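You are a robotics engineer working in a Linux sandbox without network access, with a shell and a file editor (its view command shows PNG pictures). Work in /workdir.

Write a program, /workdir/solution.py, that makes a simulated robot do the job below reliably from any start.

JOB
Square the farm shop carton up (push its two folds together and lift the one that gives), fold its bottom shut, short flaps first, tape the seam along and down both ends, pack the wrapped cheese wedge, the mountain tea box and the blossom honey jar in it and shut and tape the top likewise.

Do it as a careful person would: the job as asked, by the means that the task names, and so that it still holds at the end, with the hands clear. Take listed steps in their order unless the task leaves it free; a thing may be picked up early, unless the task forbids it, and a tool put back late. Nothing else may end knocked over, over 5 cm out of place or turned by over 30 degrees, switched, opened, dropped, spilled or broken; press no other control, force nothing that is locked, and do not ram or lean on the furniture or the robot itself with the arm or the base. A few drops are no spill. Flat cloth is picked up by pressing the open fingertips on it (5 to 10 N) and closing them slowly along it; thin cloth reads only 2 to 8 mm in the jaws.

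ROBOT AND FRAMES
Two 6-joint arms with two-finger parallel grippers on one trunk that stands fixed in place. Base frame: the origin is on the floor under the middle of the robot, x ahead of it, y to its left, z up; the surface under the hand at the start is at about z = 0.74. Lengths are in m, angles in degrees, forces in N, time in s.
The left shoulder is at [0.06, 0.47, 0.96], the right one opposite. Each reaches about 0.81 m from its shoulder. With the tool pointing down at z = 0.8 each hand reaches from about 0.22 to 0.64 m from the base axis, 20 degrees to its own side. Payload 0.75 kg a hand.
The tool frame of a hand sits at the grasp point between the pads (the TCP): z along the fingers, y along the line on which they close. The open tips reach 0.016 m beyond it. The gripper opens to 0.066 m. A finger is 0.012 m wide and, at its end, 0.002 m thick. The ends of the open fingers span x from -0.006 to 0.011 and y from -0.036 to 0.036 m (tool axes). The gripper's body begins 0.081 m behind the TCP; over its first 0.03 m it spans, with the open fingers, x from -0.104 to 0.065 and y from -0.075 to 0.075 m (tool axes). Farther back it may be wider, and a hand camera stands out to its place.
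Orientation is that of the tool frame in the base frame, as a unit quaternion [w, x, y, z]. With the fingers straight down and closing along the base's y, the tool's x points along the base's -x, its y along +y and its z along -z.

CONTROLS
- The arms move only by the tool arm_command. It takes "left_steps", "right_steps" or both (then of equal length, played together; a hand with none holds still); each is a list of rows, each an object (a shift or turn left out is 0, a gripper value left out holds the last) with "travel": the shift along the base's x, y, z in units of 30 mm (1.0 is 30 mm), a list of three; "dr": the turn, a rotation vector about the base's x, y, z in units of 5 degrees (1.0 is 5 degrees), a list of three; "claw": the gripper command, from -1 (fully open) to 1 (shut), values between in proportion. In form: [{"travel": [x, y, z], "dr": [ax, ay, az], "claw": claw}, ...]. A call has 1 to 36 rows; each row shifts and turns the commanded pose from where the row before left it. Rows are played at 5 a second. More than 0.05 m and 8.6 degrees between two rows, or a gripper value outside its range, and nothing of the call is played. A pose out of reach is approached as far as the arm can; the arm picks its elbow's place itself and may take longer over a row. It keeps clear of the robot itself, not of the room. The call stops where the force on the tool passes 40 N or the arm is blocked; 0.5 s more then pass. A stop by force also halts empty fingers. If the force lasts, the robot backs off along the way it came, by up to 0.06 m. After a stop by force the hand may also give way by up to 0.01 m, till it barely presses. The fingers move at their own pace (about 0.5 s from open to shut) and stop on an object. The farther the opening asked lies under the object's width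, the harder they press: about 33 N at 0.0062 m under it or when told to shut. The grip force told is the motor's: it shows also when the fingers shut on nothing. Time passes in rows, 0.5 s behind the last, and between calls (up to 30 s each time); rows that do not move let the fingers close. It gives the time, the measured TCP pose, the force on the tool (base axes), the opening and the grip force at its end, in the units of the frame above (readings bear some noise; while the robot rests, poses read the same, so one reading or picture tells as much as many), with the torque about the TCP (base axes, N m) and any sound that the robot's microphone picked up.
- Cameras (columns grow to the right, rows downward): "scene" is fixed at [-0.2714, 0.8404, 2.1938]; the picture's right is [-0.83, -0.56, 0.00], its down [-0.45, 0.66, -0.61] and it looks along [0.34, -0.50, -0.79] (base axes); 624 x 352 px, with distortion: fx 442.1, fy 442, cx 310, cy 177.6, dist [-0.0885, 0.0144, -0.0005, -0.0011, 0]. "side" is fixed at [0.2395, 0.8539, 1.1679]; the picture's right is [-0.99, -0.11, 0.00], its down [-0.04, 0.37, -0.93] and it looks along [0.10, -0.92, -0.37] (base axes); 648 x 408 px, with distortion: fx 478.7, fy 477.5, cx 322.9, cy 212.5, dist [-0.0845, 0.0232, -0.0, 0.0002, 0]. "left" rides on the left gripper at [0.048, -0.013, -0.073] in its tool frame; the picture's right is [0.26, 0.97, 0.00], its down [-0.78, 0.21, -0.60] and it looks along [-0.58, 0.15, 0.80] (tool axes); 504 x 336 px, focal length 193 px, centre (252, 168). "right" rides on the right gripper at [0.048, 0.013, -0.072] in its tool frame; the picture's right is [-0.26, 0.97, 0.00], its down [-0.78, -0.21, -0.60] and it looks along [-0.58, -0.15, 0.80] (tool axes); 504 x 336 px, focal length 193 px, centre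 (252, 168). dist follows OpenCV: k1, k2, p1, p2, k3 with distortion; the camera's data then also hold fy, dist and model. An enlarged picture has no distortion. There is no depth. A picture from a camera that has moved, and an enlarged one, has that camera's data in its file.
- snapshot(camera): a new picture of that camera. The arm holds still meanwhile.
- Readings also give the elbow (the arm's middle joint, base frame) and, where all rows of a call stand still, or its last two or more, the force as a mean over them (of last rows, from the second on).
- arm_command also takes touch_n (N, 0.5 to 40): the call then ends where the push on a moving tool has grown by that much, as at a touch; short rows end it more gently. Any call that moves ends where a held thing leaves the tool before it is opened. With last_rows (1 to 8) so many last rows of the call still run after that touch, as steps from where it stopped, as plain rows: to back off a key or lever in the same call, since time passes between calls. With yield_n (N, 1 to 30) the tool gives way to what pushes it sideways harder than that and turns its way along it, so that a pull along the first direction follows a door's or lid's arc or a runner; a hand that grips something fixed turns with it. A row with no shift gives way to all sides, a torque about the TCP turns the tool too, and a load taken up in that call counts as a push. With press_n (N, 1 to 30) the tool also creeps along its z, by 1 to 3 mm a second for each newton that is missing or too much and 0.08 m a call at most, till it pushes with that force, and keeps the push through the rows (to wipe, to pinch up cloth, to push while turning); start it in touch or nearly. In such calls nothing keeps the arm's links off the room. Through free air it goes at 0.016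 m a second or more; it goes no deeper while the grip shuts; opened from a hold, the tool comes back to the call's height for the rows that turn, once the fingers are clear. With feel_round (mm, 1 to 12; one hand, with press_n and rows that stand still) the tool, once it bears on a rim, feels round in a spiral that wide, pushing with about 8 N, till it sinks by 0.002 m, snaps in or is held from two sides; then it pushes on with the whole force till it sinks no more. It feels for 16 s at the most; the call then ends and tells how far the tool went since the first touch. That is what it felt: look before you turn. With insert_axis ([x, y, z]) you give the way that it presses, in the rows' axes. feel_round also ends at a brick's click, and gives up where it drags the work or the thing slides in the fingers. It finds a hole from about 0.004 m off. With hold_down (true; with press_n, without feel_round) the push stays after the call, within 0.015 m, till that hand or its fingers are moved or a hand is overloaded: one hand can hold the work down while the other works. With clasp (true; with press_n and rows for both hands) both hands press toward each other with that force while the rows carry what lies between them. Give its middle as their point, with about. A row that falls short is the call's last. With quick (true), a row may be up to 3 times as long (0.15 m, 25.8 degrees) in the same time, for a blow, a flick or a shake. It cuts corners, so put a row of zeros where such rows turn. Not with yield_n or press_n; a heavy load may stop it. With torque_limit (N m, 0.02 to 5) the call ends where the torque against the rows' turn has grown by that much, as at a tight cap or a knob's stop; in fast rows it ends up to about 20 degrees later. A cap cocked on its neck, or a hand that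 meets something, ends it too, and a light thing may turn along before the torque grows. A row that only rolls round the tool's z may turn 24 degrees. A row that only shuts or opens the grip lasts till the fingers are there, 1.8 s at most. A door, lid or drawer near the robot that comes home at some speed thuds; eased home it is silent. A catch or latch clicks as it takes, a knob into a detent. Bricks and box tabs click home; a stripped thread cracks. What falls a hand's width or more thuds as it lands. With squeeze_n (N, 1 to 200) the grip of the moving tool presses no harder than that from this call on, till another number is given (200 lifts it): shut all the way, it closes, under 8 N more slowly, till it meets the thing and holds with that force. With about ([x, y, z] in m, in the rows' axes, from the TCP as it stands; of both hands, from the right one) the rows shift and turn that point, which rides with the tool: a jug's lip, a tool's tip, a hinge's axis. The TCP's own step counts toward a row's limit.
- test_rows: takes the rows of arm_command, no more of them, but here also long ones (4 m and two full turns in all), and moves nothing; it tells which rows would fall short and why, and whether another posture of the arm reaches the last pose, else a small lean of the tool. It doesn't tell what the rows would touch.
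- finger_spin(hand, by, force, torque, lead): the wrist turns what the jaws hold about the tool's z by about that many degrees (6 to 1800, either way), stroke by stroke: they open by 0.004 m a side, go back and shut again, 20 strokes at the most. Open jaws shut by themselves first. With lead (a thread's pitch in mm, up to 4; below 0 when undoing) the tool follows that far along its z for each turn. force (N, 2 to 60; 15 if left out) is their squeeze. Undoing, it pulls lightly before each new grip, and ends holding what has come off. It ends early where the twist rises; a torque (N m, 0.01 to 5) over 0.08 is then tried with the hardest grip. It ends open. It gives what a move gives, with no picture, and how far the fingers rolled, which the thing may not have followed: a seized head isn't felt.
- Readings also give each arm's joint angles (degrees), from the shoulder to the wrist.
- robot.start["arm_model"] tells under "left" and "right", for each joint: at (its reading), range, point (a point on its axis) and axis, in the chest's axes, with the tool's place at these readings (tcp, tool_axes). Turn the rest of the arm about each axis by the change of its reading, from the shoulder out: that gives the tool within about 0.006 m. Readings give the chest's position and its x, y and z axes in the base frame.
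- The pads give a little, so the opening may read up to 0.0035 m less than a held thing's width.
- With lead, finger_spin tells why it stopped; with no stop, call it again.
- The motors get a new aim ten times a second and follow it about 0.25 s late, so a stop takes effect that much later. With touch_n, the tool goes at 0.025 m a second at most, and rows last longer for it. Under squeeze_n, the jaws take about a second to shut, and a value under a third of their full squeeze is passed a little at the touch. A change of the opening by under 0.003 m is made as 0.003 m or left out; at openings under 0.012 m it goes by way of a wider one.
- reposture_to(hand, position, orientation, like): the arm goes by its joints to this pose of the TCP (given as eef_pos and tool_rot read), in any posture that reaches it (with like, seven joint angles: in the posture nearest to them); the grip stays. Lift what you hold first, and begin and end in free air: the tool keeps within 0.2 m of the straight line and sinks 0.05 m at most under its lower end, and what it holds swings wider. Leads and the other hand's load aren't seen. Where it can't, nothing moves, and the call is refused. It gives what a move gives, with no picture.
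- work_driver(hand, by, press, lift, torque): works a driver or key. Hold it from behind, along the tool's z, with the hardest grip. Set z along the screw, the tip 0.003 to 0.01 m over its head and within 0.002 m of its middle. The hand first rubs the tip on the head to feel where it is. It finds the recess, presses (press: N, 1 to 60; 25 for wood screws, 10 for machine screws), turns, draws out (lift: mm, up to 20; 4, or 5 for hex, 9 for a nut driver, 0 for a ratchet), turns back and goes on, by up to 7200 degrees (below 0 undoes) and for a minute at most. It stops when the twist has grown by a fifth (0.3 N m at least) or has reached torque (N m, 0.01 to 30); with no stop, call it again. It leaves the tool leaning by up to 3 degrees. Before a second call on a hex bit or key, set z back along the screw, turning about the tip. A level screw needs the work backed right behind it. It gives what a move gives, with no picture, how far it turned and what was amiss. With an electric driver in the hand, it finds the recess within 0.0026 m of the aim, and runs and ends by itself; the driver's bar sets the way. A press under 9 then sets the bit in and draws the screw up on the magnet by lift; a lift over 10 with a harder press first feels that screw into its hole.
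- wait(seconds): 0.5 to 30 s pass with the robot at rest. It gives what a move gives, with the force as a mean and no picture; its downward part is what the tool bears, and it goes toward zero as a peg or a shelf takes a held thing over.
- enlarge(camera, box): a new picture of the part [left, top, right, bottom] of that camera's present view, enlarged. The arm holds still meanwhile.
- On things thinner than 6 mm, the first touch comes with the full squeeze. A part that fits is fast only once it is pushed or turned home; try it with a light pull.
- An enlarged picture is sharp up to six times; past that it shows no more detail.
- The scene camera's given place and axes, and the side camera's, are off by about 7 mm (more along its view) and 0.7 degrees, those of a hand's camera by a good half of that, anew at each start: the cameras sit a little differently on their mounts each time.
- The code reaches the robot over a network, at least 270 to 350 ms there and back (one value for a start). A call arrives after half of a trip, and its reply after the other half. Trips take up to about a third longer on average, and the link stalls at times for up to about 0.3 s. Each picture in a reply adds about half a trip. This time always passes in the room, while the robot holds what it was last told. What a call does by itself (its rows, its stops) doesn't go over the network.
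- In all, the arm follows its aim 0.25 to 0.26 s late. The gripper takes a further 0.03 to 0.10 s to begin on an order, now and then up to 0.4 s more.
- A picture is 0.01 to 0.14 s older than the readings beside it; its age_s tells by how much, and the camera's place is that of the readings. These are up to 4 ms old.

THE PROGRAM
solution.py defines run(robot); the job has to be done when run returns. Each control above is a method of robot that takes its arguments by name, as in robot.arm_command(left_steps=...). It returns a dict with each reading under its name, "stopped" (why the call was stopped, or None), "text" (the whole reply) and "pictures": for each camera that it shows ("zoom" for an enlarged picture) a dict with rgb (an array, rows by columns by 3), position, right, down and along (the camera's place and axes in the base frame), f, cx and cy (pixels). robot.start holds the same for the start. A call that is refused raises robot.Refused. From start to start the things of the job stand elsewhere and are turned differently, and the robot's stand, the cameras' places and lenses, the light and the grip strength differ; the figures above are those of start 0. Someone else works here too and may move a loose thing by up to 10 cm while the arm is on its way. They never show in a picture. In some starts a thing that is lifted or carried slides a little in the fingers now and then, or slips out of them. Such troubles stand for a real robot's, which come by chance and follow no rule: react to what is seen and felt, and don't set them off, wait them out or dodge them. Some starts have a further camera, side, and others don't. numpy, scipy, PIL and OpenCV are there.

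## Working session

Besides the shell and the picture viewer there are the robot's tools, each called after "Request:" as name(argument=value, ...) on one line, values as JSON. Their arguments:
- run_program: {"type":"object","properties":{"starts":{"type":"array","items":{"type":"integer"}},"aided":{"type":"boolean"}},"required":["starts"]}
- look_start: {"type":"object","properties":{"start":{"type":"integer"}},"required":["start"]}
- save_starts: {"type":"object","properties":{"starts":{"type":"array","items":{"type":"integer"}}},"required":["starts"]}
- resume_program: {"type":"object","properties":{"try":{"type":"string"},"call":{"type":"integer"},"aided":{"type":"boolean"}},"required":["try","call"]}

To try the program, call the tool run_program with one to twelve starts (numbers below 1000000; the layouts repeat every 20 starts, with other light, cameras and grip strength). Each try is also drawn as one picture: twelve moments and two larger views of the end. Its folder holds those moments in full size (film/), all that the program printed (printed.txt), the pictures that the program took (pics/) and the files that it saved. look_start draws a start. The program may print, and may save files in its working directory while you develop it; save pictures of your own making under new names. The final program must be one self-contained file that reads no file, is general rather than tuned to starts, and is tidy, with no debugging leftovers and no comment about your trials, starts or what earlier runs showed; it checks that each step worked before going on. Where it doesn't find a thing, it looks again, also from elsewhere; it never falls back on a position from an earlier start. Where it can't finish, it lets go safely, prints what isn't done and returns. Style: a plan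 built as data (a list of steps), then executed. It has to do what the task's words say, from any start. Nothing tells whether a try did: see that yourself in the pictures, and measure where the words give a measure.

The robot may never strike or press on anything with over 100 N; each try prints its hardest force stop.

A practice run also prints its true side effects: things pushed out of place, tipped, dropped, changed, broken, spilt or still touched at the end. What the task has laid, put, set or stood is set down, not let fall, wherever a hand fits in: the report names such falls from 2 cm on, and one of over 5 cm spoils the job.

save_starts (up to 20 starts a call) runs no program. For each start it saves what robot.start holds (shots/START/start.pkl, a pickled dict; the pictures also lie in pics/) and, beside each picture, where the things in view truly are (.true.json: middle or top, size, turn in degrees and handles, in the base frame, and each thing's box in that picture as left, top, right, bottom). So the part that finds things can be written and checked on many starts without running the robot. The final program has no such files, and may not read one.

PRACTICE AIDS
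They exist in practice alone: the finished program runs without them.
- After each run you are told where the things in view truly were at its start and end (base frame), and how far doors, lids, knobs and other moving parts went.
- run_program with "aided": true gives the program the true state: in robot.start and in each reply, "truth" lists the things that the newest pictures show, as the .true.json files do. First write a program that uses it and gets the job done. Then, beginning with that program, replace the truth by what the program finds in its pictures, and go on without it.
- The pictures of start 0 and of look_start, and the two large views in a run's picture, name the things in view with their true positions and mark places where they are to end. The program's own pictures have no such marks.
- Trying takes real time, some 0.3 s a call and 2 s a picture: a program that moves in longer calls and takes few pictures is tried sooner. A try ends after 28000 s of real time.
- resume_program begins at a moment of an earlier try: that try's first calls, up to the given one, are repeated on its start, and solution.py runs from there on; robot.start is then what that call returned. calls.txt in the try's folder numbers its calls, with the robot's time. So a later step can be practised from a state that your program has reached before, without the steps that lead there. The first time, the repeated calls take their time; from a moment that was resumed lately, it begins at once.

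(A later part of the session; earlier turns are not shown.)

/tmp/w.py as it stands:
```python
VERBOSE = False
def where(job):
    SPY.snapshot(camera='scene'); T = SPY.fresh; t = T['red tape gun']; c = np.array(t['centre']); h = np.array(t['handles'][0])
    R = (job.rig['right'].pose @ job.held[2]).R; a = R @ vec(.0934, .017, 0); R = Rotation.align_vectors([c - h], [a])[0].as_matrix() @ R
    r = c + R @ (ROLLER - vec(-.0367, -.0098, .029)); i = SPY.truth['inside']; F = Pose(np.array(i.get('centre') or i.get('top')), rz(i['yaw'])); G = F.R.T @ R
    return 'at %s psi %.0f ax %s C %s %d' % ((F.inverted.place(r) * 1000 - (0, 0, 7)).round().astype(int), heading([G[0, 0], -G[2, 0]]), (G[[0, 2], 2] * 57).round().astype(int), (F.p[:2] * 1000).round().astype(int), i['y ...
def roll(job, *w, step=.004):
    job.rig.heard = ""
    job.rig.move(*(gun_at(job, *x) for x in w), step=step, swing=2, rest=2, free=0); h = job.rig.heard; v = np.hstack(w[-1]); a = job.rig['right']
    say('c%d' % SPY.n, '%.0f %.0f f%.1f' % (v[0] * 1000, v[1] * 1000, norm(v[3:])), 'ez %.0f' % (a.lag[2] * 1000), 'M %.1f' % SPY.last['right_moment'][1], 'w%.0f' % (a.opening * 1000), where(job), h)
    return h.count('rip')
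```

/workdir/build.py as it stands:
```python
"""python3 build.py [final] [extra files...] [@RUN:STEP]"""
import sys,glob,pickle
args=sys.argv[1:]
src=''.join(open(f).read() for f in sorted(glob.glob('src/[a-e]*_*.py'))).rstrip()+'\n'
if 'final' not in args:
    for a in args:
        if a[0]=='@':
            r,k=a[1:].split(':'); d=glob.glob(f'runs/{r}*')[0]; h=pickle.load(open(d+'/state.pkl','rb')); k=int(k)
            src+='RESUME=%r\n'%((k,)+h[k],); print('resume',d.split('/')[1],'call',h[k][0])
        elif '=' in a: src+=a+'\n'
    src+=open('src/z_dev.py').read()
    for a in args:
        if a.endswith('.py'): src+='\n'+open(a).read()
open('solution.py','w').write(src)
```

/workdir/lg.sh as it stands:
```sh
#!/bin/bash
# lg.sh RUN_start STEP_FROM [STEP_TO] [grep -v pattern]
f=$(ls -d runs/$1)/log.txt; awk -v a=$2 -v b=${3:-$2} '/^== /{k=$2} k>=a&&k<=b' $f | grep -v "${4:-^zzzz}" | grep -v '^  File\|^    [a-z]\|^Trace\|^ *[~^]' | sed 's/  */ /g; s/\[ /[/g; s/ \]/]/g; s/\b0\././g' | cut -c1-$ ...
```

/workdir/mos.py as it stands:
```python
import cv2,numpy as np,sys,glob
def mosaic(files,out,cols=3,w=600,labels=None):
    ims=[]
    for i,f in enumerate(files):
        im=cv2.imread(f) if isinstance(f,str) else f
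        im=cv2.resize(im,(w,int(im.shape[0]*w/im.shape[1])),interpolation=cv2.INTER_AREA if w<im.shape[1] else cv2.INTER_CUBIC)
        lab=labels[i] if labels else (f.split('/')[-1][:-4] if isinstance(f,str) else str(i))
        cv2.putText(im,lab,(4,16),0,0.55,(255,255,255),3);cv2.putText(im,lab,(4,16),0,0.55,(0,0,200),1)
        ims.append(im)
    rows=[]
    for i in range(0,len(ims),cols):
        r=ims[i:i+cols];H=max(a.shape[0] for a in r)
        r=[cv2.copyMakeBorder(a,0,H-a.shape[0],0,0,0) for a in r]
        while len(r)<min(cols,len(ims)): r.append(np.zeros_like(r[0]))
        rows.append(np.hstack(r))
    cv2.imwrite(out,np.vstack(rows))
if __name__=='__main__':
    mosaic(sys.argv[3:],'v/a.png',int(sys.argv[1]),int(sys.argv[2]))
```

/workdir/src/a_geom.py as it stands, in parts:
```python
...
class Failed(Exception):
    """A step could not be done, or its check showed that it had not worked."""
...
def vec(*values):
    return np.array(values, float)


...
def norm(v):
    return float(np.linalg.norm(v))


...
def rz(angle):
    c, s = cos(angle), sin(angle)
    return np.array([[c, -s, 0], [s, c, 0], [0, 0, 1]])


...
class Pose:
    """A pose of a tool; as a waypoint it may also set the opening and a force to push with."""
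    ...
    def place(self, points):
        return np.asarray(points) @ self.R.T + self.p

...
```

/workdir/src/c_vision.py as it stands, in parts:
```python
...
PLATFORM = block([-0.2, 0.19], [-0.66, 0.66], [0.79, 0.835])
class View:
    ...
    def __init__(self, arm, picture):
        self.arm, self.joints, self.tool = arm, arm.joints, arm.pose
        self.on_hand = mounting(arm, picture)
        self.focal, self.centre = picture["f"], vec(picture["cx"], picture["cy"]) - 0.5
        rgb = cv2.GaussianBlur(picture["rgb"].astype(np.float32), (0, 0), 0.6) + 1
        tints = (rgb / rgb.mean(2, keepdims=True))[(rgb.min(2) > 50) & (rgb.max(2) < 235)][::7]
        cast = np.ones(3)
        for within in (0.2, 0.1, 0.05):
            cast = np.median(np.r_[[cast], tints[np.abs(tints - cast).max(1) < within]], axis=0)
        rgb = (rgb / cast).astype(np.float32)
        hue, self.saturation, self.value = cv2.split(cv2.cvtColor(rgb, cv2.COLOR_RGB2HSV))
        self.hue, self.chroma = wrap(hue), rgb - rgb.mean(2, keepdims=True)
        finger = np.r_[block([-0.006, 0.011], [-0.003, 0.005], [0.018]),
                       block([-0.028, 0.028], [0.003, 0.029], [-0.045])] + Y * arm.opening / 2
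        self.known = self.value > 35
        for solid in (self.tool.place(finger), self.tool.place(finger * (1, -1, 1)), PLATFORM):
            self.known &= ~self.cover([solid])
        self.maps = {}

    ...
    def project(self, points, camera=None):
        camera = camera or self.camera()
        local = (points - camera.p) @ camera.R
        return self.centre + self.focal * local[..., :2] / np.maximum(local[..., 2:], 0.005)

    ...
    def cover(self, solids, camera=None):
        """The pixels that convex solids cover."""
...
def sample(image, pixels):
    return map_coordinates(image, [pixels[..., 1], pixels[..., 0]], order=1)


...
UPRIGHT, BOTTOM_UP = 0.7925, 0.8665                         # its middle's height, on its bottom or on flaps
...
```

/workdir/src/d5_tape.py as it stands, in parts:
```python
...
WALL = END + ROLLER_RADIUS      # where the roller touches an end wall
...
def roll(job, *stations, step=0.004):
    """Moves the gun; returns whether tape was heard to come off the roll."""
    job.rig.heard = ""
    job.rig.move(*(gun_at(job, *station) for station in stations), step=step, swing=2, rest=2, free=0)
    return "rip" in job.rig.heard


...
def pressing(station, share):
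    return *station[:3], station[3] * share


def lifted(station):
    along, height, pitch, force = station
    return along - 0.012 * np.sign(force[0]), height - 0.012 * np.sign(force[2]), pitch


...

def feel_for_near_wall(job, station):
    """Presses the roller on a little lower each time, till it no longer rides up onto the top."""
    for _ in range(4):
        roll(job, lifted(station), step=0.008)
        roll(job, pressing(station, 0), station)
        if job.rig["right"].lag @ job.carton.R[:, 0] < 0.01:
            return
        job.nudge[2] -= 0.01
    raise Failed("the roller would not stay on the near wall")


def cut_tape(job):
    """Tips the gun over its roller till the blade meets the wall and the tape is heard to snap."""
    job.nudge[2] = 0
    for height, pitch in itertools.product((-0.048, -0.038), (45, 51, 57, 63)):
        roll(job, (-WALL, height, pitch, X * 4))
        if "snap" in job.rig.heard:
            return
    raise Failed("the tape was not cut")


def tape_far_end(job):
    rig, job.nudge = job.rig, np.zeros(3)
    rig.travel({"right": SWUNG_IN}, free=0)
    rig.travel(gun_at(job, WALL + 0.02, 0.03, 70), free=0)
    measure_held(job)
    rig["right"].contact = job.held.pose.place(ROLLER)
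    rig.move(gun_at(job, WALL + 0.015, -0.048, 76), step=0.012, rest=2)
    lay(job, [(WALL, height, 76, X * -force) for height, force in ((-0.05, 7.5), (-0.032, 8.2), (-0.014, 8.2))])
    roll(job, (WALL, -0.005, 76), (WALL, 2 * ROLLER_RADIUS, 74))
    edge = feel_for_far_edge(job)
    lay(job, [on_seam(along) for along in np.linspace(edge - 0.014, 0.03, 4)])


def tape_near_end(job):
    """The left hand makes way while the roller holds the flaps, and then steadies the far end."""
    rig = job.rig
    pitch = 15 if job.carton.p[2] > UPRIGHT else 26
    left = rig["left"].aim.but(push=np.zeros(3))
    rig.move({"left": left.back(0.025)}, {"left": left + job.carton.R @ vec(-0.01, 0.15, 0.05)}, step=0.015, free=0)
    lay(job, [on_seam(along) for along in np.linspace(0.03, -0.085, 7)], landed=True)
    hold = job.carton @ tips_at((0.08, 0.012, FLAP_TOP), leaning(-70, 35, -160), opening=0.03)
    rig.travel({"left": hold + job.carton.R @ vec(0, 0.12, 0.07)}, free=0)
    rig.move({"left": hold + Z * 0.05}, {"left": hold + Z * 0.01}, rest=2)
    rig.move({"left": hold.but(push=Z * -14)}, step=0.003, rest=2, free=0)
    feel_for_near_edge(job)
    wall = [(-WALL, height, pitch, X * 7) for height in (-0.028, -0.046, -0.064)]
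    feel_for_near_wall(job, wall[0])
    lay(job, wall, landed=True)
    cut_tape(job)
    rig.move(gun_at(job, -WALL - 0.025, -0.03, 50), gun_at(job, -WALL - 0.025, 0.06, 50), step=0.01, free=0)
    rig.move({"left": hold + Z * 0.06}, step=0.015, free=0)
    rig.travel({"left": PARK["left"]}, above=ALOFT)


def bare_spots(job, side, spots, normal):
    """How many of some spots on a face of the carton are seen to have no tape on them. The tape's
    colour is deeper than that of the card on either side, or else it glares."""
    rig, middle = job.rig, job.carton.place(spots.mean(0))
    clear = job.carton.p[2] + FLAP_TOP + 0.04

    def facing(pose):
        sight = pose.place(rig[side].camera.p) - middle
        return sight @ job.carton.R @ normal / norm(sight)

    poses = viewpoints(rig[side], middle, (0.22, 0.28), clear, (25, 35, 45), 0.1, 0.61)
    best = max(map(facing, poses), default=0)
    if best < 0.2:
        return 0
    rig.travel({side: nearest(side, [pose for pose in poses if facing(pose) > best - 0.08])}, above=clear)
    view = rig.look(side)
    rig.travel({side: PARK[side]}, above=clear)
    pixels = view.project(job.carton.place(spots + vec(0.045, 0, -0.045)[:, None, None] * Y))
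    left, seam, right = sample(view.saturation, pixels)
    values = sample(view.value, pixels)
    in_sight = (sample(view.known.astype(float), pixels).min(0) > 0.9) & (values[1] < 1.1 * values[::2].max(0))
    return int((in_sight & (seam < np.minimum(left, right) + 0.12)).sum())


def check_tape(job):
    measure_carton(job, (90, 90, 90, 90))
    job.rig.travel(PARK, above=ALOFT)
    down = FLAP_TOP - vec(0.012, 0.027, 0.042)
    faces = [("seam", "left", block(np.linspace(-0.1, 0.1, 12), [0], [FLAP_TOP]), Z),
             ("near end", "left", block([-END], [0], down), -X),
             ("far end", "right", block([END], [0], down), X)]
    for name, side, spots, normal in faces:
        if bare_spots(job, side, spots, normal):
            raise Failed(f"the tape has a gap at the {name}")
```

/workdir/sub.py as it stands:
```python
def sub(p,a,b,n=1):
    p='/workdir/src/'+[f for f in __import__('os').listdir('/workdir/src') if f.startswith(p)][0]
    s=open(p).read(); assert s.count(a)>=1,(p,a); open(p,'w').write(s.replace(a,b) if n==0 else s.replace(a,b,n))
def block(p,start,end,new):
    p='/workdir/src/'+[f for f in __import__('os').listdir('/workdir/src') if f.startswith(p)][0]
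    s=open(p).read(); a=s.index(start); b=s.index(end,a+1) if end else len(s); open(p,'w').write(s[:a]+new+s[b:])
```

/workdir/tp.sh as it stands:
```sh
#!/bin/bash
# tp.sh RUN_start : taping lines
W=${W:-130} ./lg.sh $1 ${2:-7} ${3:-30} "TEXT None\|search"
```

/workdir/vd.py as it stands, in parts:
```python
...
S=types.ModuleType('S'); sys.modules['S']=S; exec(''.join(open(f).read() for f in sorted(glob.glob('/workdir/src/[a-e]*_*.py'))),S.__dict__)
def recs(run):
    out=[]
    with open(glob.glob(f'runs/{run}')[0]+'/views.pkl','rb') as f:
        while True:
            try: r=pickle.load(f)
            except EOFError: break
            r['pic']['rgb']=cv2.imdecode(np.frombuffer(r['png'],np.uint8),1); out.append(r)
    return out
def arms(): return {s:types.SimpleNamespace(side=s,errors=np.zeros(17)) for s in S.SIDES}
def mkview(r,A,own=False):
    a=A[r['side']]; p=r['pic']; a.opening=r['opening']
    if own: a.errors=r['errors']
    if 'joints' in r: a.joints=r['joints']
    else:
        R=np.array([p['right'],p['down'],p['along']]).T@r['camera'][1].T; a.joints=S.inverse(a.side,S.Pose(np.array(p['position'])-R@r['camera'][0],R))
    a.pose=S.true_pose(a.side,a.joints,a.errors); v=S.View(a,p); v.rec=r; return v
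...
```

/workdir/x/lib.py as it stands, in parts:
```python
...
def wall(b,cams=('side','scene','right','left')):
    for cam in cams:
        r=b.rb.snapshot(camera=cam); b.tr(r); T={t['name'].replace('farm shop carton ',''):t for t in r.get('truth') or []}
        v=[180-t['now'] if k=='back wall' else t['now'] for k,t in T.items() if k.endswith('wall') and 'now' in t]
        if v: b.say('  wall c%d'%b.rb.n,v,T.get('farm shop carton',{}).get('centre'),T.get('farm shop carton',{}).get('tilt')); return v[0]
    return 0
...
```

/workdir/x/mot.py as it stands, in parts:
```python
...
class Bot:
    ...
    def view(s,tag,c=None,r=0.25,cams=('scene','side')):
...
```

View /workdir/v/a.png

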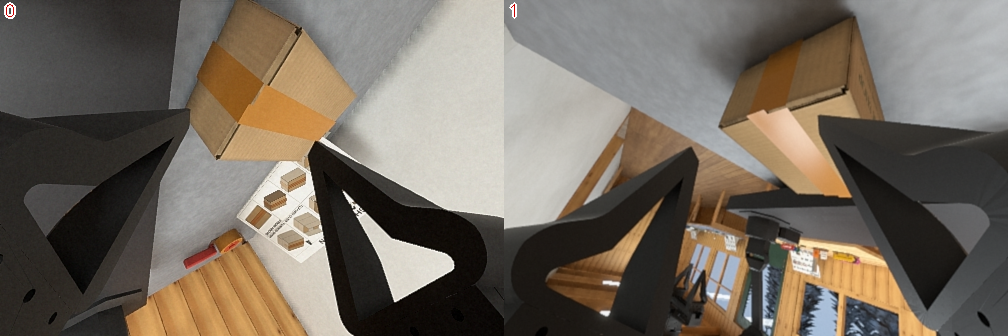

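```bash
cd /workdir
python3 - <<'E'
from sub import *
block('d5','def feel_for_near_wall','def tape_far_end','''def feel_for_near_wall(job, station):
    """Presses the roller on a little lower each time, till it no longer rides up onto the top."""
    for _ in range(9):
        roll(job, lifted(station), step=0.008)
        roll(job, pressing(station, 0), station)
        if job.rig["right"].lag @ job.carton.R[:, 0] < 0.01:
            return
        job.nudge[2] -= 0.004
    raise Failed("the roller would not stay on the near wall")


def cut_tape(job, last):
    """Tips the gun over its roller till the blade meets the wall and the tape is heard to snap."""
    roll(job, pressing(last, 0.3))
    job.nudge[2] = 0
    for height, pitch in itertools.product((-0.048, -0.038), (45, 51, 57, 63)):
        roll(job, (-WALL, height, pitch, X * (3 if pitch < 50 else 4)))
        if job.rig.heard.rfind("snap") > job.rig.heard.rfind("rip"):
            return
    raise Failed("the tape was not cut")


''')
sub('d5','''    pitch = 15 if job.carton.p[2] > UPRIGHT else 26
''','''    pitches = (15, 15, 15) if job.carton.p[2] > UPRIGHT else (24, 31, 37)      # to clear the platform
''')
sub('d5','''    wall = [(-WALL, height, pitch, X * 7) for height in (-0.028, -0.046, -0.064)]
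''','''    wall = [(-WALL, height, pitch, X * 7) for height, pitch in zip((-0.022, -0.039, -0.056), pitches)]
''')
sub('d5','    cut_tape(job)\n','    cut_tape(job, wall[-1])\n')
block('d5','    pixels = view.project(job.carton.place(spots','def check_tape','''    pixels = view.project(job.carton.place(spots + vec(0.011, -0.011, 0.045, -0.045)[:, None, None] * Y))
    tones = np.array([sample(view.saturation, pixels), np.log(sample(view.value, pixels) + 1)])
    in_sight = sample(view.known.astype(float), pixels).min(0) > 0.9
    return int((in_sight & (np.linalg.norm(tones[:, :2] - tones[:, 2:], axis=0).min(0) < 0.07)).sum())


''')
sub('d5','''have no tape on them. The tape's
    colour is deeper than that of the card on either side, or else it glares."""''','''have no tape on them, looking
    just like the card on either side."""''')
E
cat > t17.py <<'E'
from vd import *
for run,step,ns in (('074_start8',14,(281,284,287)),('075_start8',26,(562,)),('076_start8',26,(562,565,568))):
    C=S.Pose(np.array([.35,-.019,S.BOTTOM_UP]),S.rz(-17.85)) if step==14 else S.Pose(np.array([.3695,.004,S.UPRIGHT]),S.rz(-12.73))
    down=S.FLAP_TOP-np.array([.012,.027,.042]); F=[S.block(np.linspace(-.1,.1,12),[0],[S.FLAP_TOP]),S.block([-S.END],[0],down),S.block([S.END],[0],down)]
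    for n,spots in zip(ns,F):
        v=[mkview(r,arms(),True) for r in recs(run) if r['n']==n][0]
        for ys in ((.011,-.011,.045,-.045),(.038,-.038,.065,-.065)):
            px=v.project(C.place(spots+np.array(ys)[:,None,None]*S.Y)); t=np.array([S.sample(v.saturation,px),np.log(S.sample(v.value,px)+1)]); ok=S.sample(v.known*1.,px).min(0)>.9
            print(run[:3],n,'tape' if ys[0]<.02 else 'bare',np.linalg.norm(t[:,:2]-t[:,2:],axis=0).min(0).round(2)[ok])
E
python3 t17.py
```

```text
074 281 tape [0.24 0.29 0.33 0.33 0.34]
074 281 bare [0.   0.01 0.01 0.   0.02 0.01]
074 284 tape [0.39 0.37 0.39]
074 284 bare []
074 287 tape [0.25 0.23 0.22]
074 287 bare [0.02 0.04 0.03]
075 562 tape [0.13 0.2  0.27 0.3  0.31 0.33 0.32 0.31 0.31 0.29 0.29]
075 562 bare [0.   0.01 0.01 0.02 0.02 0.01 0.   0.01 0.01 0.01 0.01]
076 562 tape [0.14 0.2  0.27 0.3  0.31 0.33 0.32 0.3  0.3  0.29 0.28]
076 562 bare [0.   0.02 0.   0.01 0.   0.01 0.01 0.   0.01 0.01 0.01]
076 565 tape [0.36 0.35 0.34]
076 565 bare [0.05 0.05 0.04]
076 568 tape [0.24 0.23 0.24]
076 568 bare [0.05 0.03 0.04]
```

```bash
cd /workdir; python3 - <<'E'
from sub import *
sub('c_v','''        self.known = self.value > 35
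        for solid in (self.tool.place(finger), self.tool.place(finger * (1, -1, 1)), PLATFORM):
            self.known &= ~self.cover([solid])
''','''        self.past_fingers = ~self.cover([self.tool.place(finger), self.tool.place(finger * (1, -1, 1))])
        self.known = self.past_fingers & ~self.cover([PLATFORM]) & (self.value > 35)
''')
sub('d5','sample(view.known.astype(float), pixels)','sample(view.past_fingers.astype(float), pixels)')
E
python3 build.py; python3 dry2.py 8 10; python3 build.py x/w.py HALT=1
```

```text
CRASH AttributeError("'types.SimpleNamespace' object has no attribute 'value'")
calls 174
8 cpu 3 clock 660
   == 5 fold the bottom's !!! c92 ['gap 0.027']
   == 13 check the bottom AttributeError: 'types.SimpleNamespace' object has no attribute 'value'
CRASH AttributeError("'types.SimpleNamespace' object has no attribute 'value'")
calls 171
10 cpu 3 clock 636
   == 5 fold the bottom's !!! c89 ['gap 0.027']
   == 13 check the bottom AttributeError: 'types.SimpleNamespace' object has no attribute 'value'
```

Request:
run_program(starts=[10,3,14,0], aided=true)

```text
start 10: the program ran to its end; ended at 271 s after 99 calls; force stops 1, the hardest at 41 N; side effects: parcel back is still touched; picture: runs/077_start10/film.png
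truly, at the start (base frame, m): farm shop carton middle [0.375, -0.125, 0.742], turned -90.0 degrees; wrapped cheese wedge middle [0.377, 0.276, 0.76], turned -153.0 degrees; farm shop carton inside top [0.33, -0.125, 0.818], turned -90.0 degrees; mountain tea box middle [0.527, 0.107, 0.76], turned -171.0 degrees; blossom honey jar middle [0.384, 0.109, 0.771], turned -175.0 degrees; farm shop carton left bottom flap middle [0.29, -0.09, 0.748], turned to 0.0 degrees (shut 90.0, open 0.0); farm shop carton left wall middle [0.375, -0.09, 0.748], turned to 2.0 degrees (shut 90.0, open 0.0); farm shop carton front bottom flap middle [0.286, -0.125, 0.742], turned to 0.0 degrees (shut 90.0, open 0.0); farm shop carton left top flap middle [0.46, -0.09, 0.748], turned to 0.0 degrees (shut 90.0, open 0.0); farm shop carton front top flap middle [0.464, -0.125, 0.742], turned to 0.0 degrees (shut 90.0, open 0.0); farm shop carton back bottom flap middle [0.286, -0.275, 0.751], turned to 0.0 degrees (shut 90.0, open 0.0); farm shop carton back wall middle [0.375, -0.275, 0.751], turned to 178.0 degrees (shut 90.0, open 0.0); farm shop carton right bottom flap middle [0.29, -0.31, 0.744], turned to -0.0 degrees (shut 90.0, open 0.0); farm shop carton right wall middle [0.375, -0.31, 0.744], turned to 2.0 degrees (shut 90.0, open 0.0); farm shop carton back top flap middle [0.464, -0.275, 0.751], turned to 0.0 degrees (shut 90.0, open 0.0); farm shop carton right top flap middle [0.46, -0.31, 0.744], turned to -0.0 degrees (shut 90.0, open 0.0)
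truly, at the end (base frame, m): farm shop carton middle [0.375, -0.123, 0.746], turned -89.0 degrees; wrapped cheese wedge middle [0.575, 0.249, 0.76], turned 0.0 degrees; farm shop carton inside top [0.331, -0.127, 0.822], turned -89.0 degrees; mountain tea box middle [0.254, 0.198, 0.76], turned -90.0 degrees; blossom honey jar middle [0.576, 0.152, 0.771], turned -175.0 degrees; farm shop carton left wall middle [0.375, -0.088, 0.753], turned to 2.0 degrees (shut 90.0, open 0.0); farm shop carton right wall middle [0.379, -0.308, 0.742], turned to 2.0 degrees (shut 90.0, open 0.0); farm shop carton back wall middle [0.379, -0.273, 0.749], turned to 178.0 degrees (shut 90.0, open 0.0); farm shop carton left top flap middle [0.46, -0.086, 0.753], turned to 0.0 degrees (shut 90.0, open 0.0); farm shop carton right top flap middle [0.464, -0.306, 0.742], turned to 0.0 degrees (shut 90.0, open 0.0); farm shop carton back top flap middle [0.467, -0.271, 0.749], turned to 0.0 degrees (shut 90.0, open 0.0); farm shop carton front top flap middle [0.464, -0.121, 0.746], turned to 0.0 degrees (shut 90.0, open 0.0); farm shop carton right bottom flap middle [0.294, -0.31, 0.742], turned to 0.0 degrees (shut 90.0, open 0.0); farm shop carton left bottom flap middle [0.29, -0.09, 0.753], turned to -0.0 degrees (shut 90.0, open 0.0); farm shop carton back bottom flap middle [0.29, -0.275, 0.749], turned to -0.0 degrees (shut 90.0, open 0.0); farm shop carton front bottom flap middle [0.287, -0.125, 0.746], turned to 0.0 degrees (shut 90.0, open 0.0)
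truly, parts that move: farm shop carton left bottom flap turns from 90 (shut) to 0 (open) degrees: 0 at the start, 0 to 0 on the way, -0 at the end; farm shop carton left wall turns from 90 (shut) to 0 (open) degrees: 2 at the start, 2 to 2 on the way, 2 at the end; farm shop carton front bottom flap turns from 90 (shut) to 0 (open) degrees: 0 at the start, 0 to 0 on the way, 0 at the end; farm shop carton left top flap turns from 90 (shut) to 0 (open) degrees: 0 at the start, 0 to 0 on the way, 0 at the end; farm shop carton front top flap turns from 90 (shut) to 0 (open) degrees: 0 at the start, 0 to 0 on the way, 0 at the end; farm shop carton back bottom flap turns from 90 (shut) to 0 (open) degrees: 0 at the start, 0 to 0 on the way, -0 at the end; farm shop carton back wall turns from 90 (shut) to 0 (open) degrees: 178 at the start, 178 to 178 on the way, 178 at the end; farm shop carton right bottom flap turns from 90 (shut) to 0 (open) degrees: -0 at the start, -0 to -0 on the way, 0 at the end
calls 99

start 3: the program ran to its end; ended at 800 s after 309 calls; force stops 0; side effects: parcel gun is still touched; picture: runs/077_start3/film.png
truly, at the start (base frame, m): wrapped cheese wedge middle [0.381, 0.008, 0.76], turned -59.0 degrees; farm shop carton inside top [0.343, -0.194, 0.818], turned -103.0 degrees; mountain tea box middle [0.609, 0.056, 0.76], turned 54.0 degrees; blossom honey jar middle [0.504, 0.011, 0.771], turned -97.0 degrees; farm shop carton left wall middle [0.395, -0.17, 0.748], turned to 2.0 degrees (shut 90.0, open 0.0); farm shop carton left bottom flap middle [0.312, -0.151, 0.748], turned to 0.0 degrees (shut 90.0, open 0.0); farm shop carton front bottom flap middle [0.3, -0.184, 0.742], turned to 0.0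 degrees (shut 90.0, open 0.0); farm shop carton back wall middle [0.353, -0.35, 0.751], turned to 178.0 degrees (shut 90.0, open 0.0); farm shop carton back bottom flap middle [0.266, -0.33, 0.751], turned to 0.0 degrees (shut 90.0, open 0.0); farm shop carton left top flap middle [0.477, -0.189, 0.748], turned to 0.0 degrees (shut 90.0, open 0.0); farm shop carton front top flap middle [0.473, -0.224, 0.742], turned to 0.0 degrees (shut 90.0, open 0.0); farm shop carton right wall middle [0.345, -0.385, 0.744], turned to 2.0 degrees (shut 90.0, open 0.0); farm shop carton back top flap middle [0.439, -0.37, 0.751], turned to 0.0 degrees (shut 90.0, open 0.0); farm shop carton right bottom flap middle [0.262, -0.365, 0.744], turned to -0.0 degrees (shut 90.0, open 0.0); farm shop carton right top flap middle [0.428, -0.404, 0.744], turned to -0.0 degrees (shut 90.0, open 0.0); leaflet middle [0.691, -0.281, 0.873], turned -90.0 degrees
truly, at the end (base frame, m): farm shop carton middle [0.329, -0.094, 0.866], turned -19.0 degrees; wrapped cheese wedge middle [0.578, 0.252, 0.76], turned 0.0 degrees; farm shop carton inside top [0.354, -0.021, 0.911], turned -19.0 degrees; mountain tea box middle [0.58, 0.158, 0.76], turned 0.0 degrees; blossom honey jar middle [0.264, 0.198, 0.771], turned -67.0 degrees; red tape gun middle [0.231, -0.017, 1.08], turned -17.0 degrees; farm shop carton back bottom flap middle [0.36, 0.017, 0.917], turned to 90.3 degrees (shut 90.0, open 0.0); farm shop carton back wall middle [0.373, 0.053, 0.866], turned to 87.6 degrees (shut 90.0, open 0.0); farm shop carton left bottom flap middle [0.282, 0.005, 0.91], turned to 94.8 degrees (shut 90.0, open 0.0); farm shop carton left wall middle [0.245, 0.016, 0.866], turned to 92.4 degrees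 (shut 90.0, open 0.0); farm shop carton front bottom flap middle [0.342, -0.058, 0.917], turned to 90.3 degrees (shut 90.0, open 0.0); farm shop carton right bottom flap middle [0.42, -0.046, 0.913], turned to 90.9 degrees (shut 90.0, open 0.0); farm shop carton back top flap middle [0.373, 0.053, 0.778], turned to -0.2 degrees (shut 90.0, open 0.0); farm shop carton left top flap middle [0.245, 0.016, 0.782], turned to -0.0 degrees (shut 90.0, open 0.0); farm shop carton right wall middle [0.457, -0.056, 0.866], turned to 92.4 degrees (shut 90.0, open 0.0); farm shop carton right top flap middle [0.457, -0.056, 0.782], turned to 0.0 degrees (shut 90.0, open 0.0)
truly, parts that move: farm shop carton left wall turns from 90 (shut) to 0 (open) degrees: 2 at the start, 2 to 135 on the way, 92.4 at the end; farm shop carton left bottom flap turns from 90 (shut) to 0 (open) degrees: 0 at the start, 0 to 155.8 on the way, 94.8 at the end; farm shop carton front bottom flap turns from 90 (shut) to 0 (open) degrees: 0 at the start, -1.1 to 90.3 on the way, 90.3 at the end; farm shop carton back wall turns from 90 (shut) to 0 (open) degrees: 178 at the start, 45 to 178 on the way, 87.6 at the end; farm shop carton back bottom flap turns from 90 (shut) to 0 (open) degrees: 0 at the start, 0 to 90.4 on the way, 90.3 at the end; farm shop carton left top flap turns from 90 (shut) to 0 (open) degrees: 0 at the start, 0 to 0 on the way, -0 at the end; farm shop carton front top flap turns from 90 (shut) to 0 (open) degrees: 0 at the start, 0 to 2.4 on the way, 2.1 at the end; farm shop carton right wall turns from 90 (shut) to 0 (open) degrees: 2 at the start, 2 to 135 on the way, 92.4 at the end
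calls 309

start 14: the program ran to its end; ended at 324 s after 118 calls; force stops 0; side effects: parcel right is still touched; picture: runs/077_start14/film.png
truly, at the start (base frame, m): farm shop carton middle [0.467, -0.264, 0.742], turned -85.0 degrees; wrapped cheese wedge middle [0.42, 0.085, 0.76], turned -38.0 degrees; farm shop carton inside top [0.423, -0.268, 0.818], turned -85.0 degrees; mountain tea box middle [0.535, 0.035, 0.76], turned -91.0 degrees; blossom honey jar middle [0.306, 0.057, 0.771], turned 177.0 degrees; farm shop carton back bottom flap middle [0.391, -0.421, 0.751], turned to 0.0 degrees (shut 90.0, open 0.0); farm shop carton back wall middle [0.48, -0.413, 0.751], turned to 178.0 degrees (shut 90.0, open 0.0); farm shop carton right bottom flap middle [0.398, -0.455, 0.744], turned to -0.0 degrees (shut 90.0, open 0.0); farm shop carton right wall middle [0.482, -0.449, 0.744], turned to 2.0 degrees (shut 90.0, open 0.0); farm shop carton left bottom flap middle [0.379, -0.236, 0.748], turned to 0.0 degrees (shut 90.0, open 0.0); farm shop carton left wall middle [0.464, -0.229, 0.748], turned to 2.0 degrees (shut 90.0, open 0.0); farm shop carton back top flap middle [0.568, -0.406, 0.751], turned to 0.0 degrees (shut 90.0, open 0.0); farm shop carton right top flap middle [0.567, -0.441, 0.744], turned to -0.0 degrees (shut 90.0, open 0.0); farm shop carton front bottom flap middle [0.378, -0.271, 0.742], turned to 0.0 degrees (shut 90.0, open 0.0); farm shop carton left top flap middle [0.549, -0.222, 0.748], turned to 0.0 degrees (shut 90.0, open 0.0); farm shop carton front top flap middle [0.556, -0.257, 0.742], turned to 0.0 degrees (shut 90.0, open 0.0)
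truly, at the end (base frame, m): farm shop carton middle [0.475, -0.215, 0.952], turned -79.0 degrees; wrapped cheese wedge middle [0.582, 0.252, 0.76], turned -1.0 degrees; farm shop carton inside top [0.386, -0.217, 0.957], turned -79.0 degrees; mountain tea box middle [0.581, 0.159, 0.76], turned 0.0 degrees; blossom honey jar middle [0.262, 0.207, 0.771], turned 178.0 degrees; farm shop carton right wall middle [0.421, -0.229, 1.094], turned to 72.5 degrees (shut 90.0, open 0.0); farm shop carton back wall middle [0.352, -0.164, 1.027], turned to 107.5 degrees (shut 90.0, open 0.0); farm shop carton right top flap middle [0.464, -0.159, 1.117], turned to -0.0 degrees (shut 90.0, open 0.0); farm shop carton right bottom flap middle [0.379, -0.298, 1.071], turned to -0.0 degrees (shut 90.0, open 0.0); farm shop carton back top flap middle [0.397, -0.091, 1.051], turned to -0.1 degrees (shut 90.0, open 0.0); farm shop carton back bottom flap middle [0.307, -0.237, 1.004], turned to 0.0 degrees (shut 90.0, open 0.0); farm shop carton front top flap middle [0.52, -0.142, 0.975], turned to 0.6 degrees (shut 90.0, open 0.0); farm shop carton front bottom flap middle [0.43, -0.288, 0.928], turned to 0.0 degrees (shut 90.0, open 0.0); farm shop carton left wall middle [0.405, -0.151, 0.885], turned to 72.5 degrees (shut 90.0, open 0.0); farm shop carton left top flap middle [0.448, -0.081, 0.908], turned to -0.0 degrees (shut 90.0, open 0.0); farm shop carton left bottom flap middle [0.362, -0.22, 0.862], turned to 0.0 degrees (shut 90.0, open 0.0)
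truly, parts that move: farm shop carton back bottom flap turns from 90 (shut) to 0 (open) degrees: 0 at the start, 0 to 0 on the way, 0 at the end; farm shop carton back wall turns from 90 (shut) to 0 (open) degrees: 178 at the start, 45 to 178 on the way, 107.5 at the end; farm shop carton right bottom flap turns from 90 (shut) to 0 (open) degrees: -0 at the start, -0 to -0 on the way, -0 at the end; farm shop carton right wall turns from 90 (shut) to 0 (open) degrees: 2 at the start, 2 to 135 on the way, 72.5 at the end; farm shop carton left bottom flap turns from 90 (shut) to 0 (open) degrees: 0 at the start, 0 to 0 on the way, 0 at the end; farm shop carton left wall turns from 90 (shut) to 0 (open) degrees: 2 at the start, 2 to 135 on the way, 72.5 at the end; farm shop carton back top flap turns from 90 (shut) to 0 (open) degrees: 0 at the start, -0.1 to 0 on the way, -0.1 at the end; farm shop carton right top flap turns from 90 (shut) to 0 (open) degrees: -0 at the start, -0 to -0 on the way, -0 at the end
calls 118

start 0: the program ran to its end; ended at 558 s after 187 calls; force stops 0; side effects: parcel back bottom is still touched; parcel front bottom is still touched; picture: runs/077_start0/film.png
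truly, at the start (base frame, m): farm shop carton middle [0.41, -0.09, 0.742], turned -112.0 degrees; wrapped cheese wedge middle [0.308, 0.318, 0.76], turned -118.0 degrees; farm shop carton inside top [0.369, -0.073, 0.818], turned -112.0 degrees; mountain tea box middle [0.448, 0.152, 0.76], turned 60.0 degrees; blossom honey jar middle [0.26, 0.132, 0.771], turned -87.0 degrees; farm shop carton back bottom flap middle [0.272, -0.195, 0.751], turned to 0.0 degrees (shut 90.0, open 0.0); farm shop carton front bottom flap middle [0.328, -0.056, 0.742], turned to 0.0 degrees (shut 90.0, open 0.0); farm shop carton back wall middle [0.354, -0.229, 0.751], turned to 178.0 degrees (shut 90.0, open 0.0); farm shop carton left bottom flap middle [0.345, -0.025, 0.748], turned to 0.0 degrees (shut 90.0, open 0.0); farm shop carton left wall middle [0.423, -0.057, 0.748], turned to 2.0 degrees (shut 90.0, open 0.0); farm shop carton back top flap middle [0.436, -0.262, 0.751], turned to 0.0 degrees (shut 90.0, open 0.0); farm shop carton front top flap middle [0.493, -0.123, 0.742], turned to 0.0 degrees (shut 90.0, open 0.0); farm shop carton left top flap middle [0.502, -0.089, 0.748], turned to 0.0 degrees (shut 90.0, open 0.0); leaflet middle [0.66, -0.177, 0.873], turned -91.0 degrees; red tape gun middle [0.365, -0.506, 0.769], turned 28.0 degrees
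truly, at the end (base frame, m): farm shop carton middle [0.341, -0.094, 0.867], turned -20.0 degrees; wrapped cheese wedge middle [0.578, 0.255, 0.76], turned 0.0 degrees; farm shop carton inside top [0.367, -0.021, 0.912], turned -20.0 degrees; mountain tea box middle [0.58, 0.158, 0.76], turned 0.0 degrees; blossom honey jar middle [0.266, 0.202, 0.771], turned -88.0 degrees; farm shop carton left bottom flap middle [0.295, 0.006, 0.911], turned to 93.4 degrees (shut 90.0, open 0.0); farm shop carton back bottom flap middle [0.374, 0.017, 0.918], turned to 90.4 degrees (shut 90.0, open 0.0); farm shop carton left wall middle [0.259, 0.018, 0.866], turned to 92.4 degrees (shut 90.0, open 0.0); farm shop carton front bottom flap middle [0.354, -0.058, 0.918], turned to 90.4 degrees (shut 90.0, open 0.0); farm shop carton back wall middle [0.387, 0.053, 0.867], turned to 87.6 degrees (shut 90.0, open 0.0); farm shop carton right bottom flap middle [0.433, -0.047, 0.912], turned to 93.3 degrees (shut 90.0, open 0.0); farm shop carton left top flap middle [0.26, 0.017, 0.781], turned to 1.0 degrees (shut 90.0, open 0.0); farm shop carton back top flap middle [0.388, 0.053, 0.778], turned to 0.1 degrees (shut 90.0, open 0.0); farm shop carton front top flap middle [0.342, -0.093, 0.778], turned to 1.6 degrees (shut 90.0, open 0.0); red tape gun middle [0.365, -0.506, 0.769], turned 28.0 degrees; farm shop carton right top flap middle [0.47, -0.058, 0.783], turned to 0.0 degrees (shut 90.0, open 0.0)
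truly, parts that move: farm shop carton back bottom flap turns from 90 (shut) to 0 (open) degrees: 0 at the start, 0 to 90.4 on the way, 90.4 at the end; farm shop carton front bottom flap turns from 90 (shut) to 0 (open) degrees: 0 at the start, -1.6 to 90.4 on the way, 90.4 at the end; farm shop carton back wall turns from 90 (shut) to 0 (open) degrees: 178 at the start, 45 to 178 on the way, 87.6 at the end; farm shop carton left bottom flap turns from 90 (shut) to 0 (open) degrees: 0 at the start, 0 to 153.4 on the way, 93.4 at the end; farm shop carton left wall turns from 90 (shut) to 0 (open) degrees: 2 at the start, 2 to 135 on the way, 92.4 at the end; farm shop carton back top flap turns from 90 (shut) to 0 (open) degrees: 0 at the start, -0.5 to 1.1 on the way, 0.1 at the end; farm shop carton front top flap turns from 90 (shut) to 0 (open) degrees: 0 at the start, 0 to 2.7 on the way, 1.6 at the end; farm shop carton left top flap turns from 90 (shut) to 0 (open) degrees: 0 at the start, 0 to 1.4 on the way, 1 at the end
calls 187
```

```bash
cd /workdir; for d in runs/077_*; do echo $d; grep -h "FAILED\|Error\|TEXT [^N]" $d/log.txt | cut -c1-200; grep "^==" $d/log.txt | tail -1; done
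```

```text
runs/077_start0
   FAILED c187 the tape gun could not be picked up ['take_gun:1465']
== 8 take the tape gun (call 152)
runs/077_start10
   c99 TEXT stopped in row 4 (right hand): the force on the tool passed its limit at 41 N (the readings are from after the stop); the commanded pose is now the measured one {'stops so far': '1, the ha
   FAILED c99 an arm was stopped on its way ['centre_carton:1133', '_logged_move:1780', 'move:379']
== 2 slide the flat carton between the arms (call 96)
runs/077_start14
   FAILED c118 the carton does not look as it should ['square_carton:1184', 'measure_lying:1111', 'g:1830']
== 3 square the carton up (call 105)
runs/077_start3
   FAILED c309 the tape would not stick ['tape_near_end:1629', 'lay:1559']
== 10 tape the bottom's seam and near end (call 247)
```

```bash
cd /workdir; ./lg.sh 077_start10 0 2 "search\|TEXT None" | cut -c1-220; ./lg.sh 077_start14 2 3 "TEXT None"; ./lg.sh 077_start0 8 8 "TEXT None" | head -12; W=120 ./tp.sh 077_start3 9 10
```

```text
== 0 find the flat carton and calibrate the arms (call 0)
 cal [.38 -.194 .492] support .93 [.8 .9 .9 .8 .9 .9 .9 .9 .8 .8 .9 .9 .9 .9 .9 .7 .9 .9] 
 [-. . .2 2. .2 .] [-.9 -.2 .1 4. -2.1 1.6]
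== 1 set the goods aside (call 48)
 HELD c61 cheese wedge [-1. 2. 1. 2.] sup .84 err mm [2. 7. -2.]
 HELD c76 tea box [-. 2. 1. 3.] sup .86 err mm [2. 5. -1.]
 HELD c91 honey jar [-1. -. . 2.] sup .87 err mm [-. 7. -1.]
== 2 slide the flat carton between the arms (call 96)
 c99 TEXT stopped in row 4 (right hand): the force on the tool passed its limit at 41 N (the readings are from after the stop); the commanded pose is now the measured one {'stops so far': '1, the hard
 FAILED c99 an arm was stopped on its way ['centre_carton:1133', '_logged_move:1780', 'move:379']
== 2 slide the flat carton between the arms (call 90)
 TRUE c98 [.445 -.082 .746] hd -66.9 Zz .00 th 2 
 carton [.443 -.082 23.963 3.173] support [.91]
 TRUE c105 [.385 -.084 .746] hd -88.6 Zz .00 th 2 
 carton [.384 -.083 2.251 3.478] support [.89]
== 3 square the carton up (call 105)
 TRUE c118 [.413 -.189 .989] hd -79.1 Zz .27 th 72 
 FAILED c118 the carton does not look as it should ['square_carton:1184', 'measure_lying:1111', 'g:1830']
== 8 take the tape gun (call 152)
 search c155 tape gun [.39 -.479 28.379] true ([.365, -.506, .769], 28.0, 0)
 search c157 tape gun [.389 -.479 28.085] true ([.365, -.506, .769], 28.0, 0)
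 search c159 tape gun None true ([.365, -.506, .769], 28.0, 0)
 search c161 tape gun [.39 -.479 28.369] true ([.365, -.506, .769], 28.0, 0)
 search c163 tape gun [.389 -.479 28.033] true ([.365, -.506, .769], 28.0, 0)
 search c165 tape gun None true ([.365, -.506, .769], 28.0, 0)
 search c167 tape gun [.39 -.479 28.355] true ([.365, -.506, .769], 28.0, 0)
 search c169 tape gun [.39 -.479 28.068] true ([.365, -.506, .769], 28.0, 0)
 search c171 tape gun None true ([.365, -.506, .769], 28.0, 0)
 search c173 tape gun [.39 -.479 28.403] true ([.365, -.506, .769], 28.0, 0)
 search c175 tape gun [.389 -.478 28.125] true ([.365, -.506, .769], 28.0, 0)
== 9 tape the bottom's far end (call 208)
 HELD c212 tape gun [1. -4. -2. 8.] sup .75 err mm [-2. 10. -7.]
c215 125 0 -50 f7.5 e [-5 2 -1] M -.9 w23 at [124 8 -46] psi 78 ax [0 1] dC [-3 -11] : rip
c217 125 0 -32 f8.2 e [-3 2 -4] M -1.1 w23 at [125 8 -31] psi 78 ax [1 1] dC [-4 -11] : rip
c219 125 0 -14 f8.2 e [-3 2 -3] M -.9 w23 at [124 8 -11] psi 79 ax [1 1] dC [-4 -11] : rip
c223 106 0 12 f12.0 e [13 -5 -24] M -.3 w22 at [126 -1 -7] psi 67 ax [2 -2] dC [-4 -11] : rip
c227 99 0 12 f12.0 e [0 2 -5] M -.6 w22 at [104 16 12] psi 67 ax [4 -5] dC [-4 -11] 
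c231 85 0 12 f10.0 e [2 1 -5] M -.3 w22 at [92 15 12] psi 67 ax [3 -5] dC [-4 -11] 
c235 85 0 12 f11.5 e [0 2 -6] M -.7 w22 at [92 14 12] psi 67 ax [3 -5] dC [-4 -11] 
c237 85 0 24 f0.0 e [2 4 -7] M .2 w22 at [101 23 25] psi 65 ax [1 -7] dC [-4 -11] : rip
c240 85 -9 12 f11.5 e [1 3 -6] M -.6 w22 at [93 7 12] psi 67 ax [4 -5] dC [-4 -11] : rip
c242 67 -9 12 f11.5 e [5 0 -8] M -.5 w22 at [84 1 12] psi 65 ax [3 -4] dC [-4 -11] 
c244 48 -9 12 f11.5 e [5 0 -10] M -.2 w22 at [68 -6 11] psi 64 ax [4 -2] dC [-4 -11] : rip
c246 30 -9 12 f11.5 e [5 0 -10] M -.4 w22 at [53 -11 11] psi 63 ax [4 0] dC [-4 -11] : rip
== 10 tape the bottom's seam and near end (call 247)
c249 30 -9 12 f10.0 e [4 -1 -9] M -.1 w22 at [50 -13 11] psi 63 ax [3 0] dC [-4 -11] 
c251 11 -9 12 f10.0 e [5 1 -11] M -.2 w22 at [31 -13 11] psi 61 ax [3 0] dC [-4 -11] 
c253 -8 -9 12 f10.0 e [4 0 -11] M -.1 w22 at [9 -17 11] psi 59 ax [2 0] dC [-4 -11] 
c257 30 -9 12 f11.5 e [2 1 -7] M -.4 w22 at [39 -14 11] psi 66 ax [1 0] dC [-4 -10] : rip
c259 11 -9 12 f11.5 e [6 -1 -9] M -.2 w22 at [27 -17 10] psi 63 ax [1 0] dC [-4 -10] 
c261 -8 -9 12 f11.5 e [4 -1 -9] M -.3 w22 at [6 -20 10] psi 60 ax [1 0] dC [-4 -10] 
c265 30 -18 12 f11.5 e [2 2 -7] M -.5 w22 at [36 -24 10] psi 67 ax [0 0] dC [-4 -10] 
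c267 11 -18 12 f11.5 e [4 0 -8] M -.5 w22 at [26 -25 11] psi 63 ax [1 0] dC [-4 -10] 
c269 -8 -18 12 f11.5 e [5 0 -8] M -.3 w22 at [6 -30 10] psi 60 ax [0 0] dC [-4 -10] 
c273 30 0 12 f11.5 e [2 2 -7] M -.5 w22 at [37 -5 10] psi 67 ax [0 0] dC [-4 -10] 
c275 11 0 12 f11.5 e [6 0 -9] M -.3 w22 at [27 -8 10] psi 63 ax [0 0] dC [-4 -10] 
c277 -8 0 12 f11.5 e [5 0 -9] M -.4 w22 at [7 -11 10] psi 59 ax [0 0] dC [-4 -10] : rip
c279 -28 0 12 f11.5 e [5 1 -10] M -.5 w22 at [-12 -18 10] psi 54 ax [-1 0] dC [-4 -10] : rip
c281 -47 0 12 f11.5 e [3 1 -10] M -.4 w22 at [-31 -22 11] psi 49 ax [-1 0] dC [-4 -10] 
c283 -66 0 12 f11.5 e [4 0 -13] M -.5 w22 at [-49 -30 11] psi 44 ax [-2 0] dC [-4 -10] 
c287 -28 -27 12 f11.5 e [2 2 -4] M -.5 w22 at [-27 -49 10] psi 58 ax [-3 1] dC [-4 -10] 
c289 -47 -27 12 f11.5 e [3 3 -9] M -.4 w22 at [-34 -54 11] psi 50 ax [-2 1] dC [-4 -10] 
c291 -66 -27 12 f11.5 e [3 2 -11] M -.4 w22 at [-51 -61 11] psi 44 ax [-4 0] dC [-4 -10] 
c295 -28 9 12 f11.5 e [0 3 -5] M -.5 w22 at [-25 -12 11] psi 57 ax [-4 1] dC [-4 -10] : rip
c297 -47 9 12 f11.5 e [3 1 -11] M -.4 w22 at [-29 -17 9] psi 49 ax [-2 0] dC [-4 -10] 
c299 -66 9 12 f11.5 e [5 2 -13] M -.4 w22 at [-44 -25 11] psi 43 ax [-4 0] dC [-4 -10] 
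c303 -28 -9 12 f14.0 e [-2 2 -5] M -.5 w22 at [-22 -28 10] psi 56 ax [-3 0] dC [-4 -10] 
c305 -47 -9 12 f14.0 e [4 2 -12] M -.7 w22 at [-24 -34 11] psi 47 ax [-2 0] dC [-4 -10] 
c307 -66 -9 12 f14.0 e [4 2 -12] M -.7 w23 at [-43 -40 11] psi 43 ax [-3 0] dC [-4 -10] 
 FAILED c309 the tape would not stick ['tape_near_end:1629', 'lay:1559']
```

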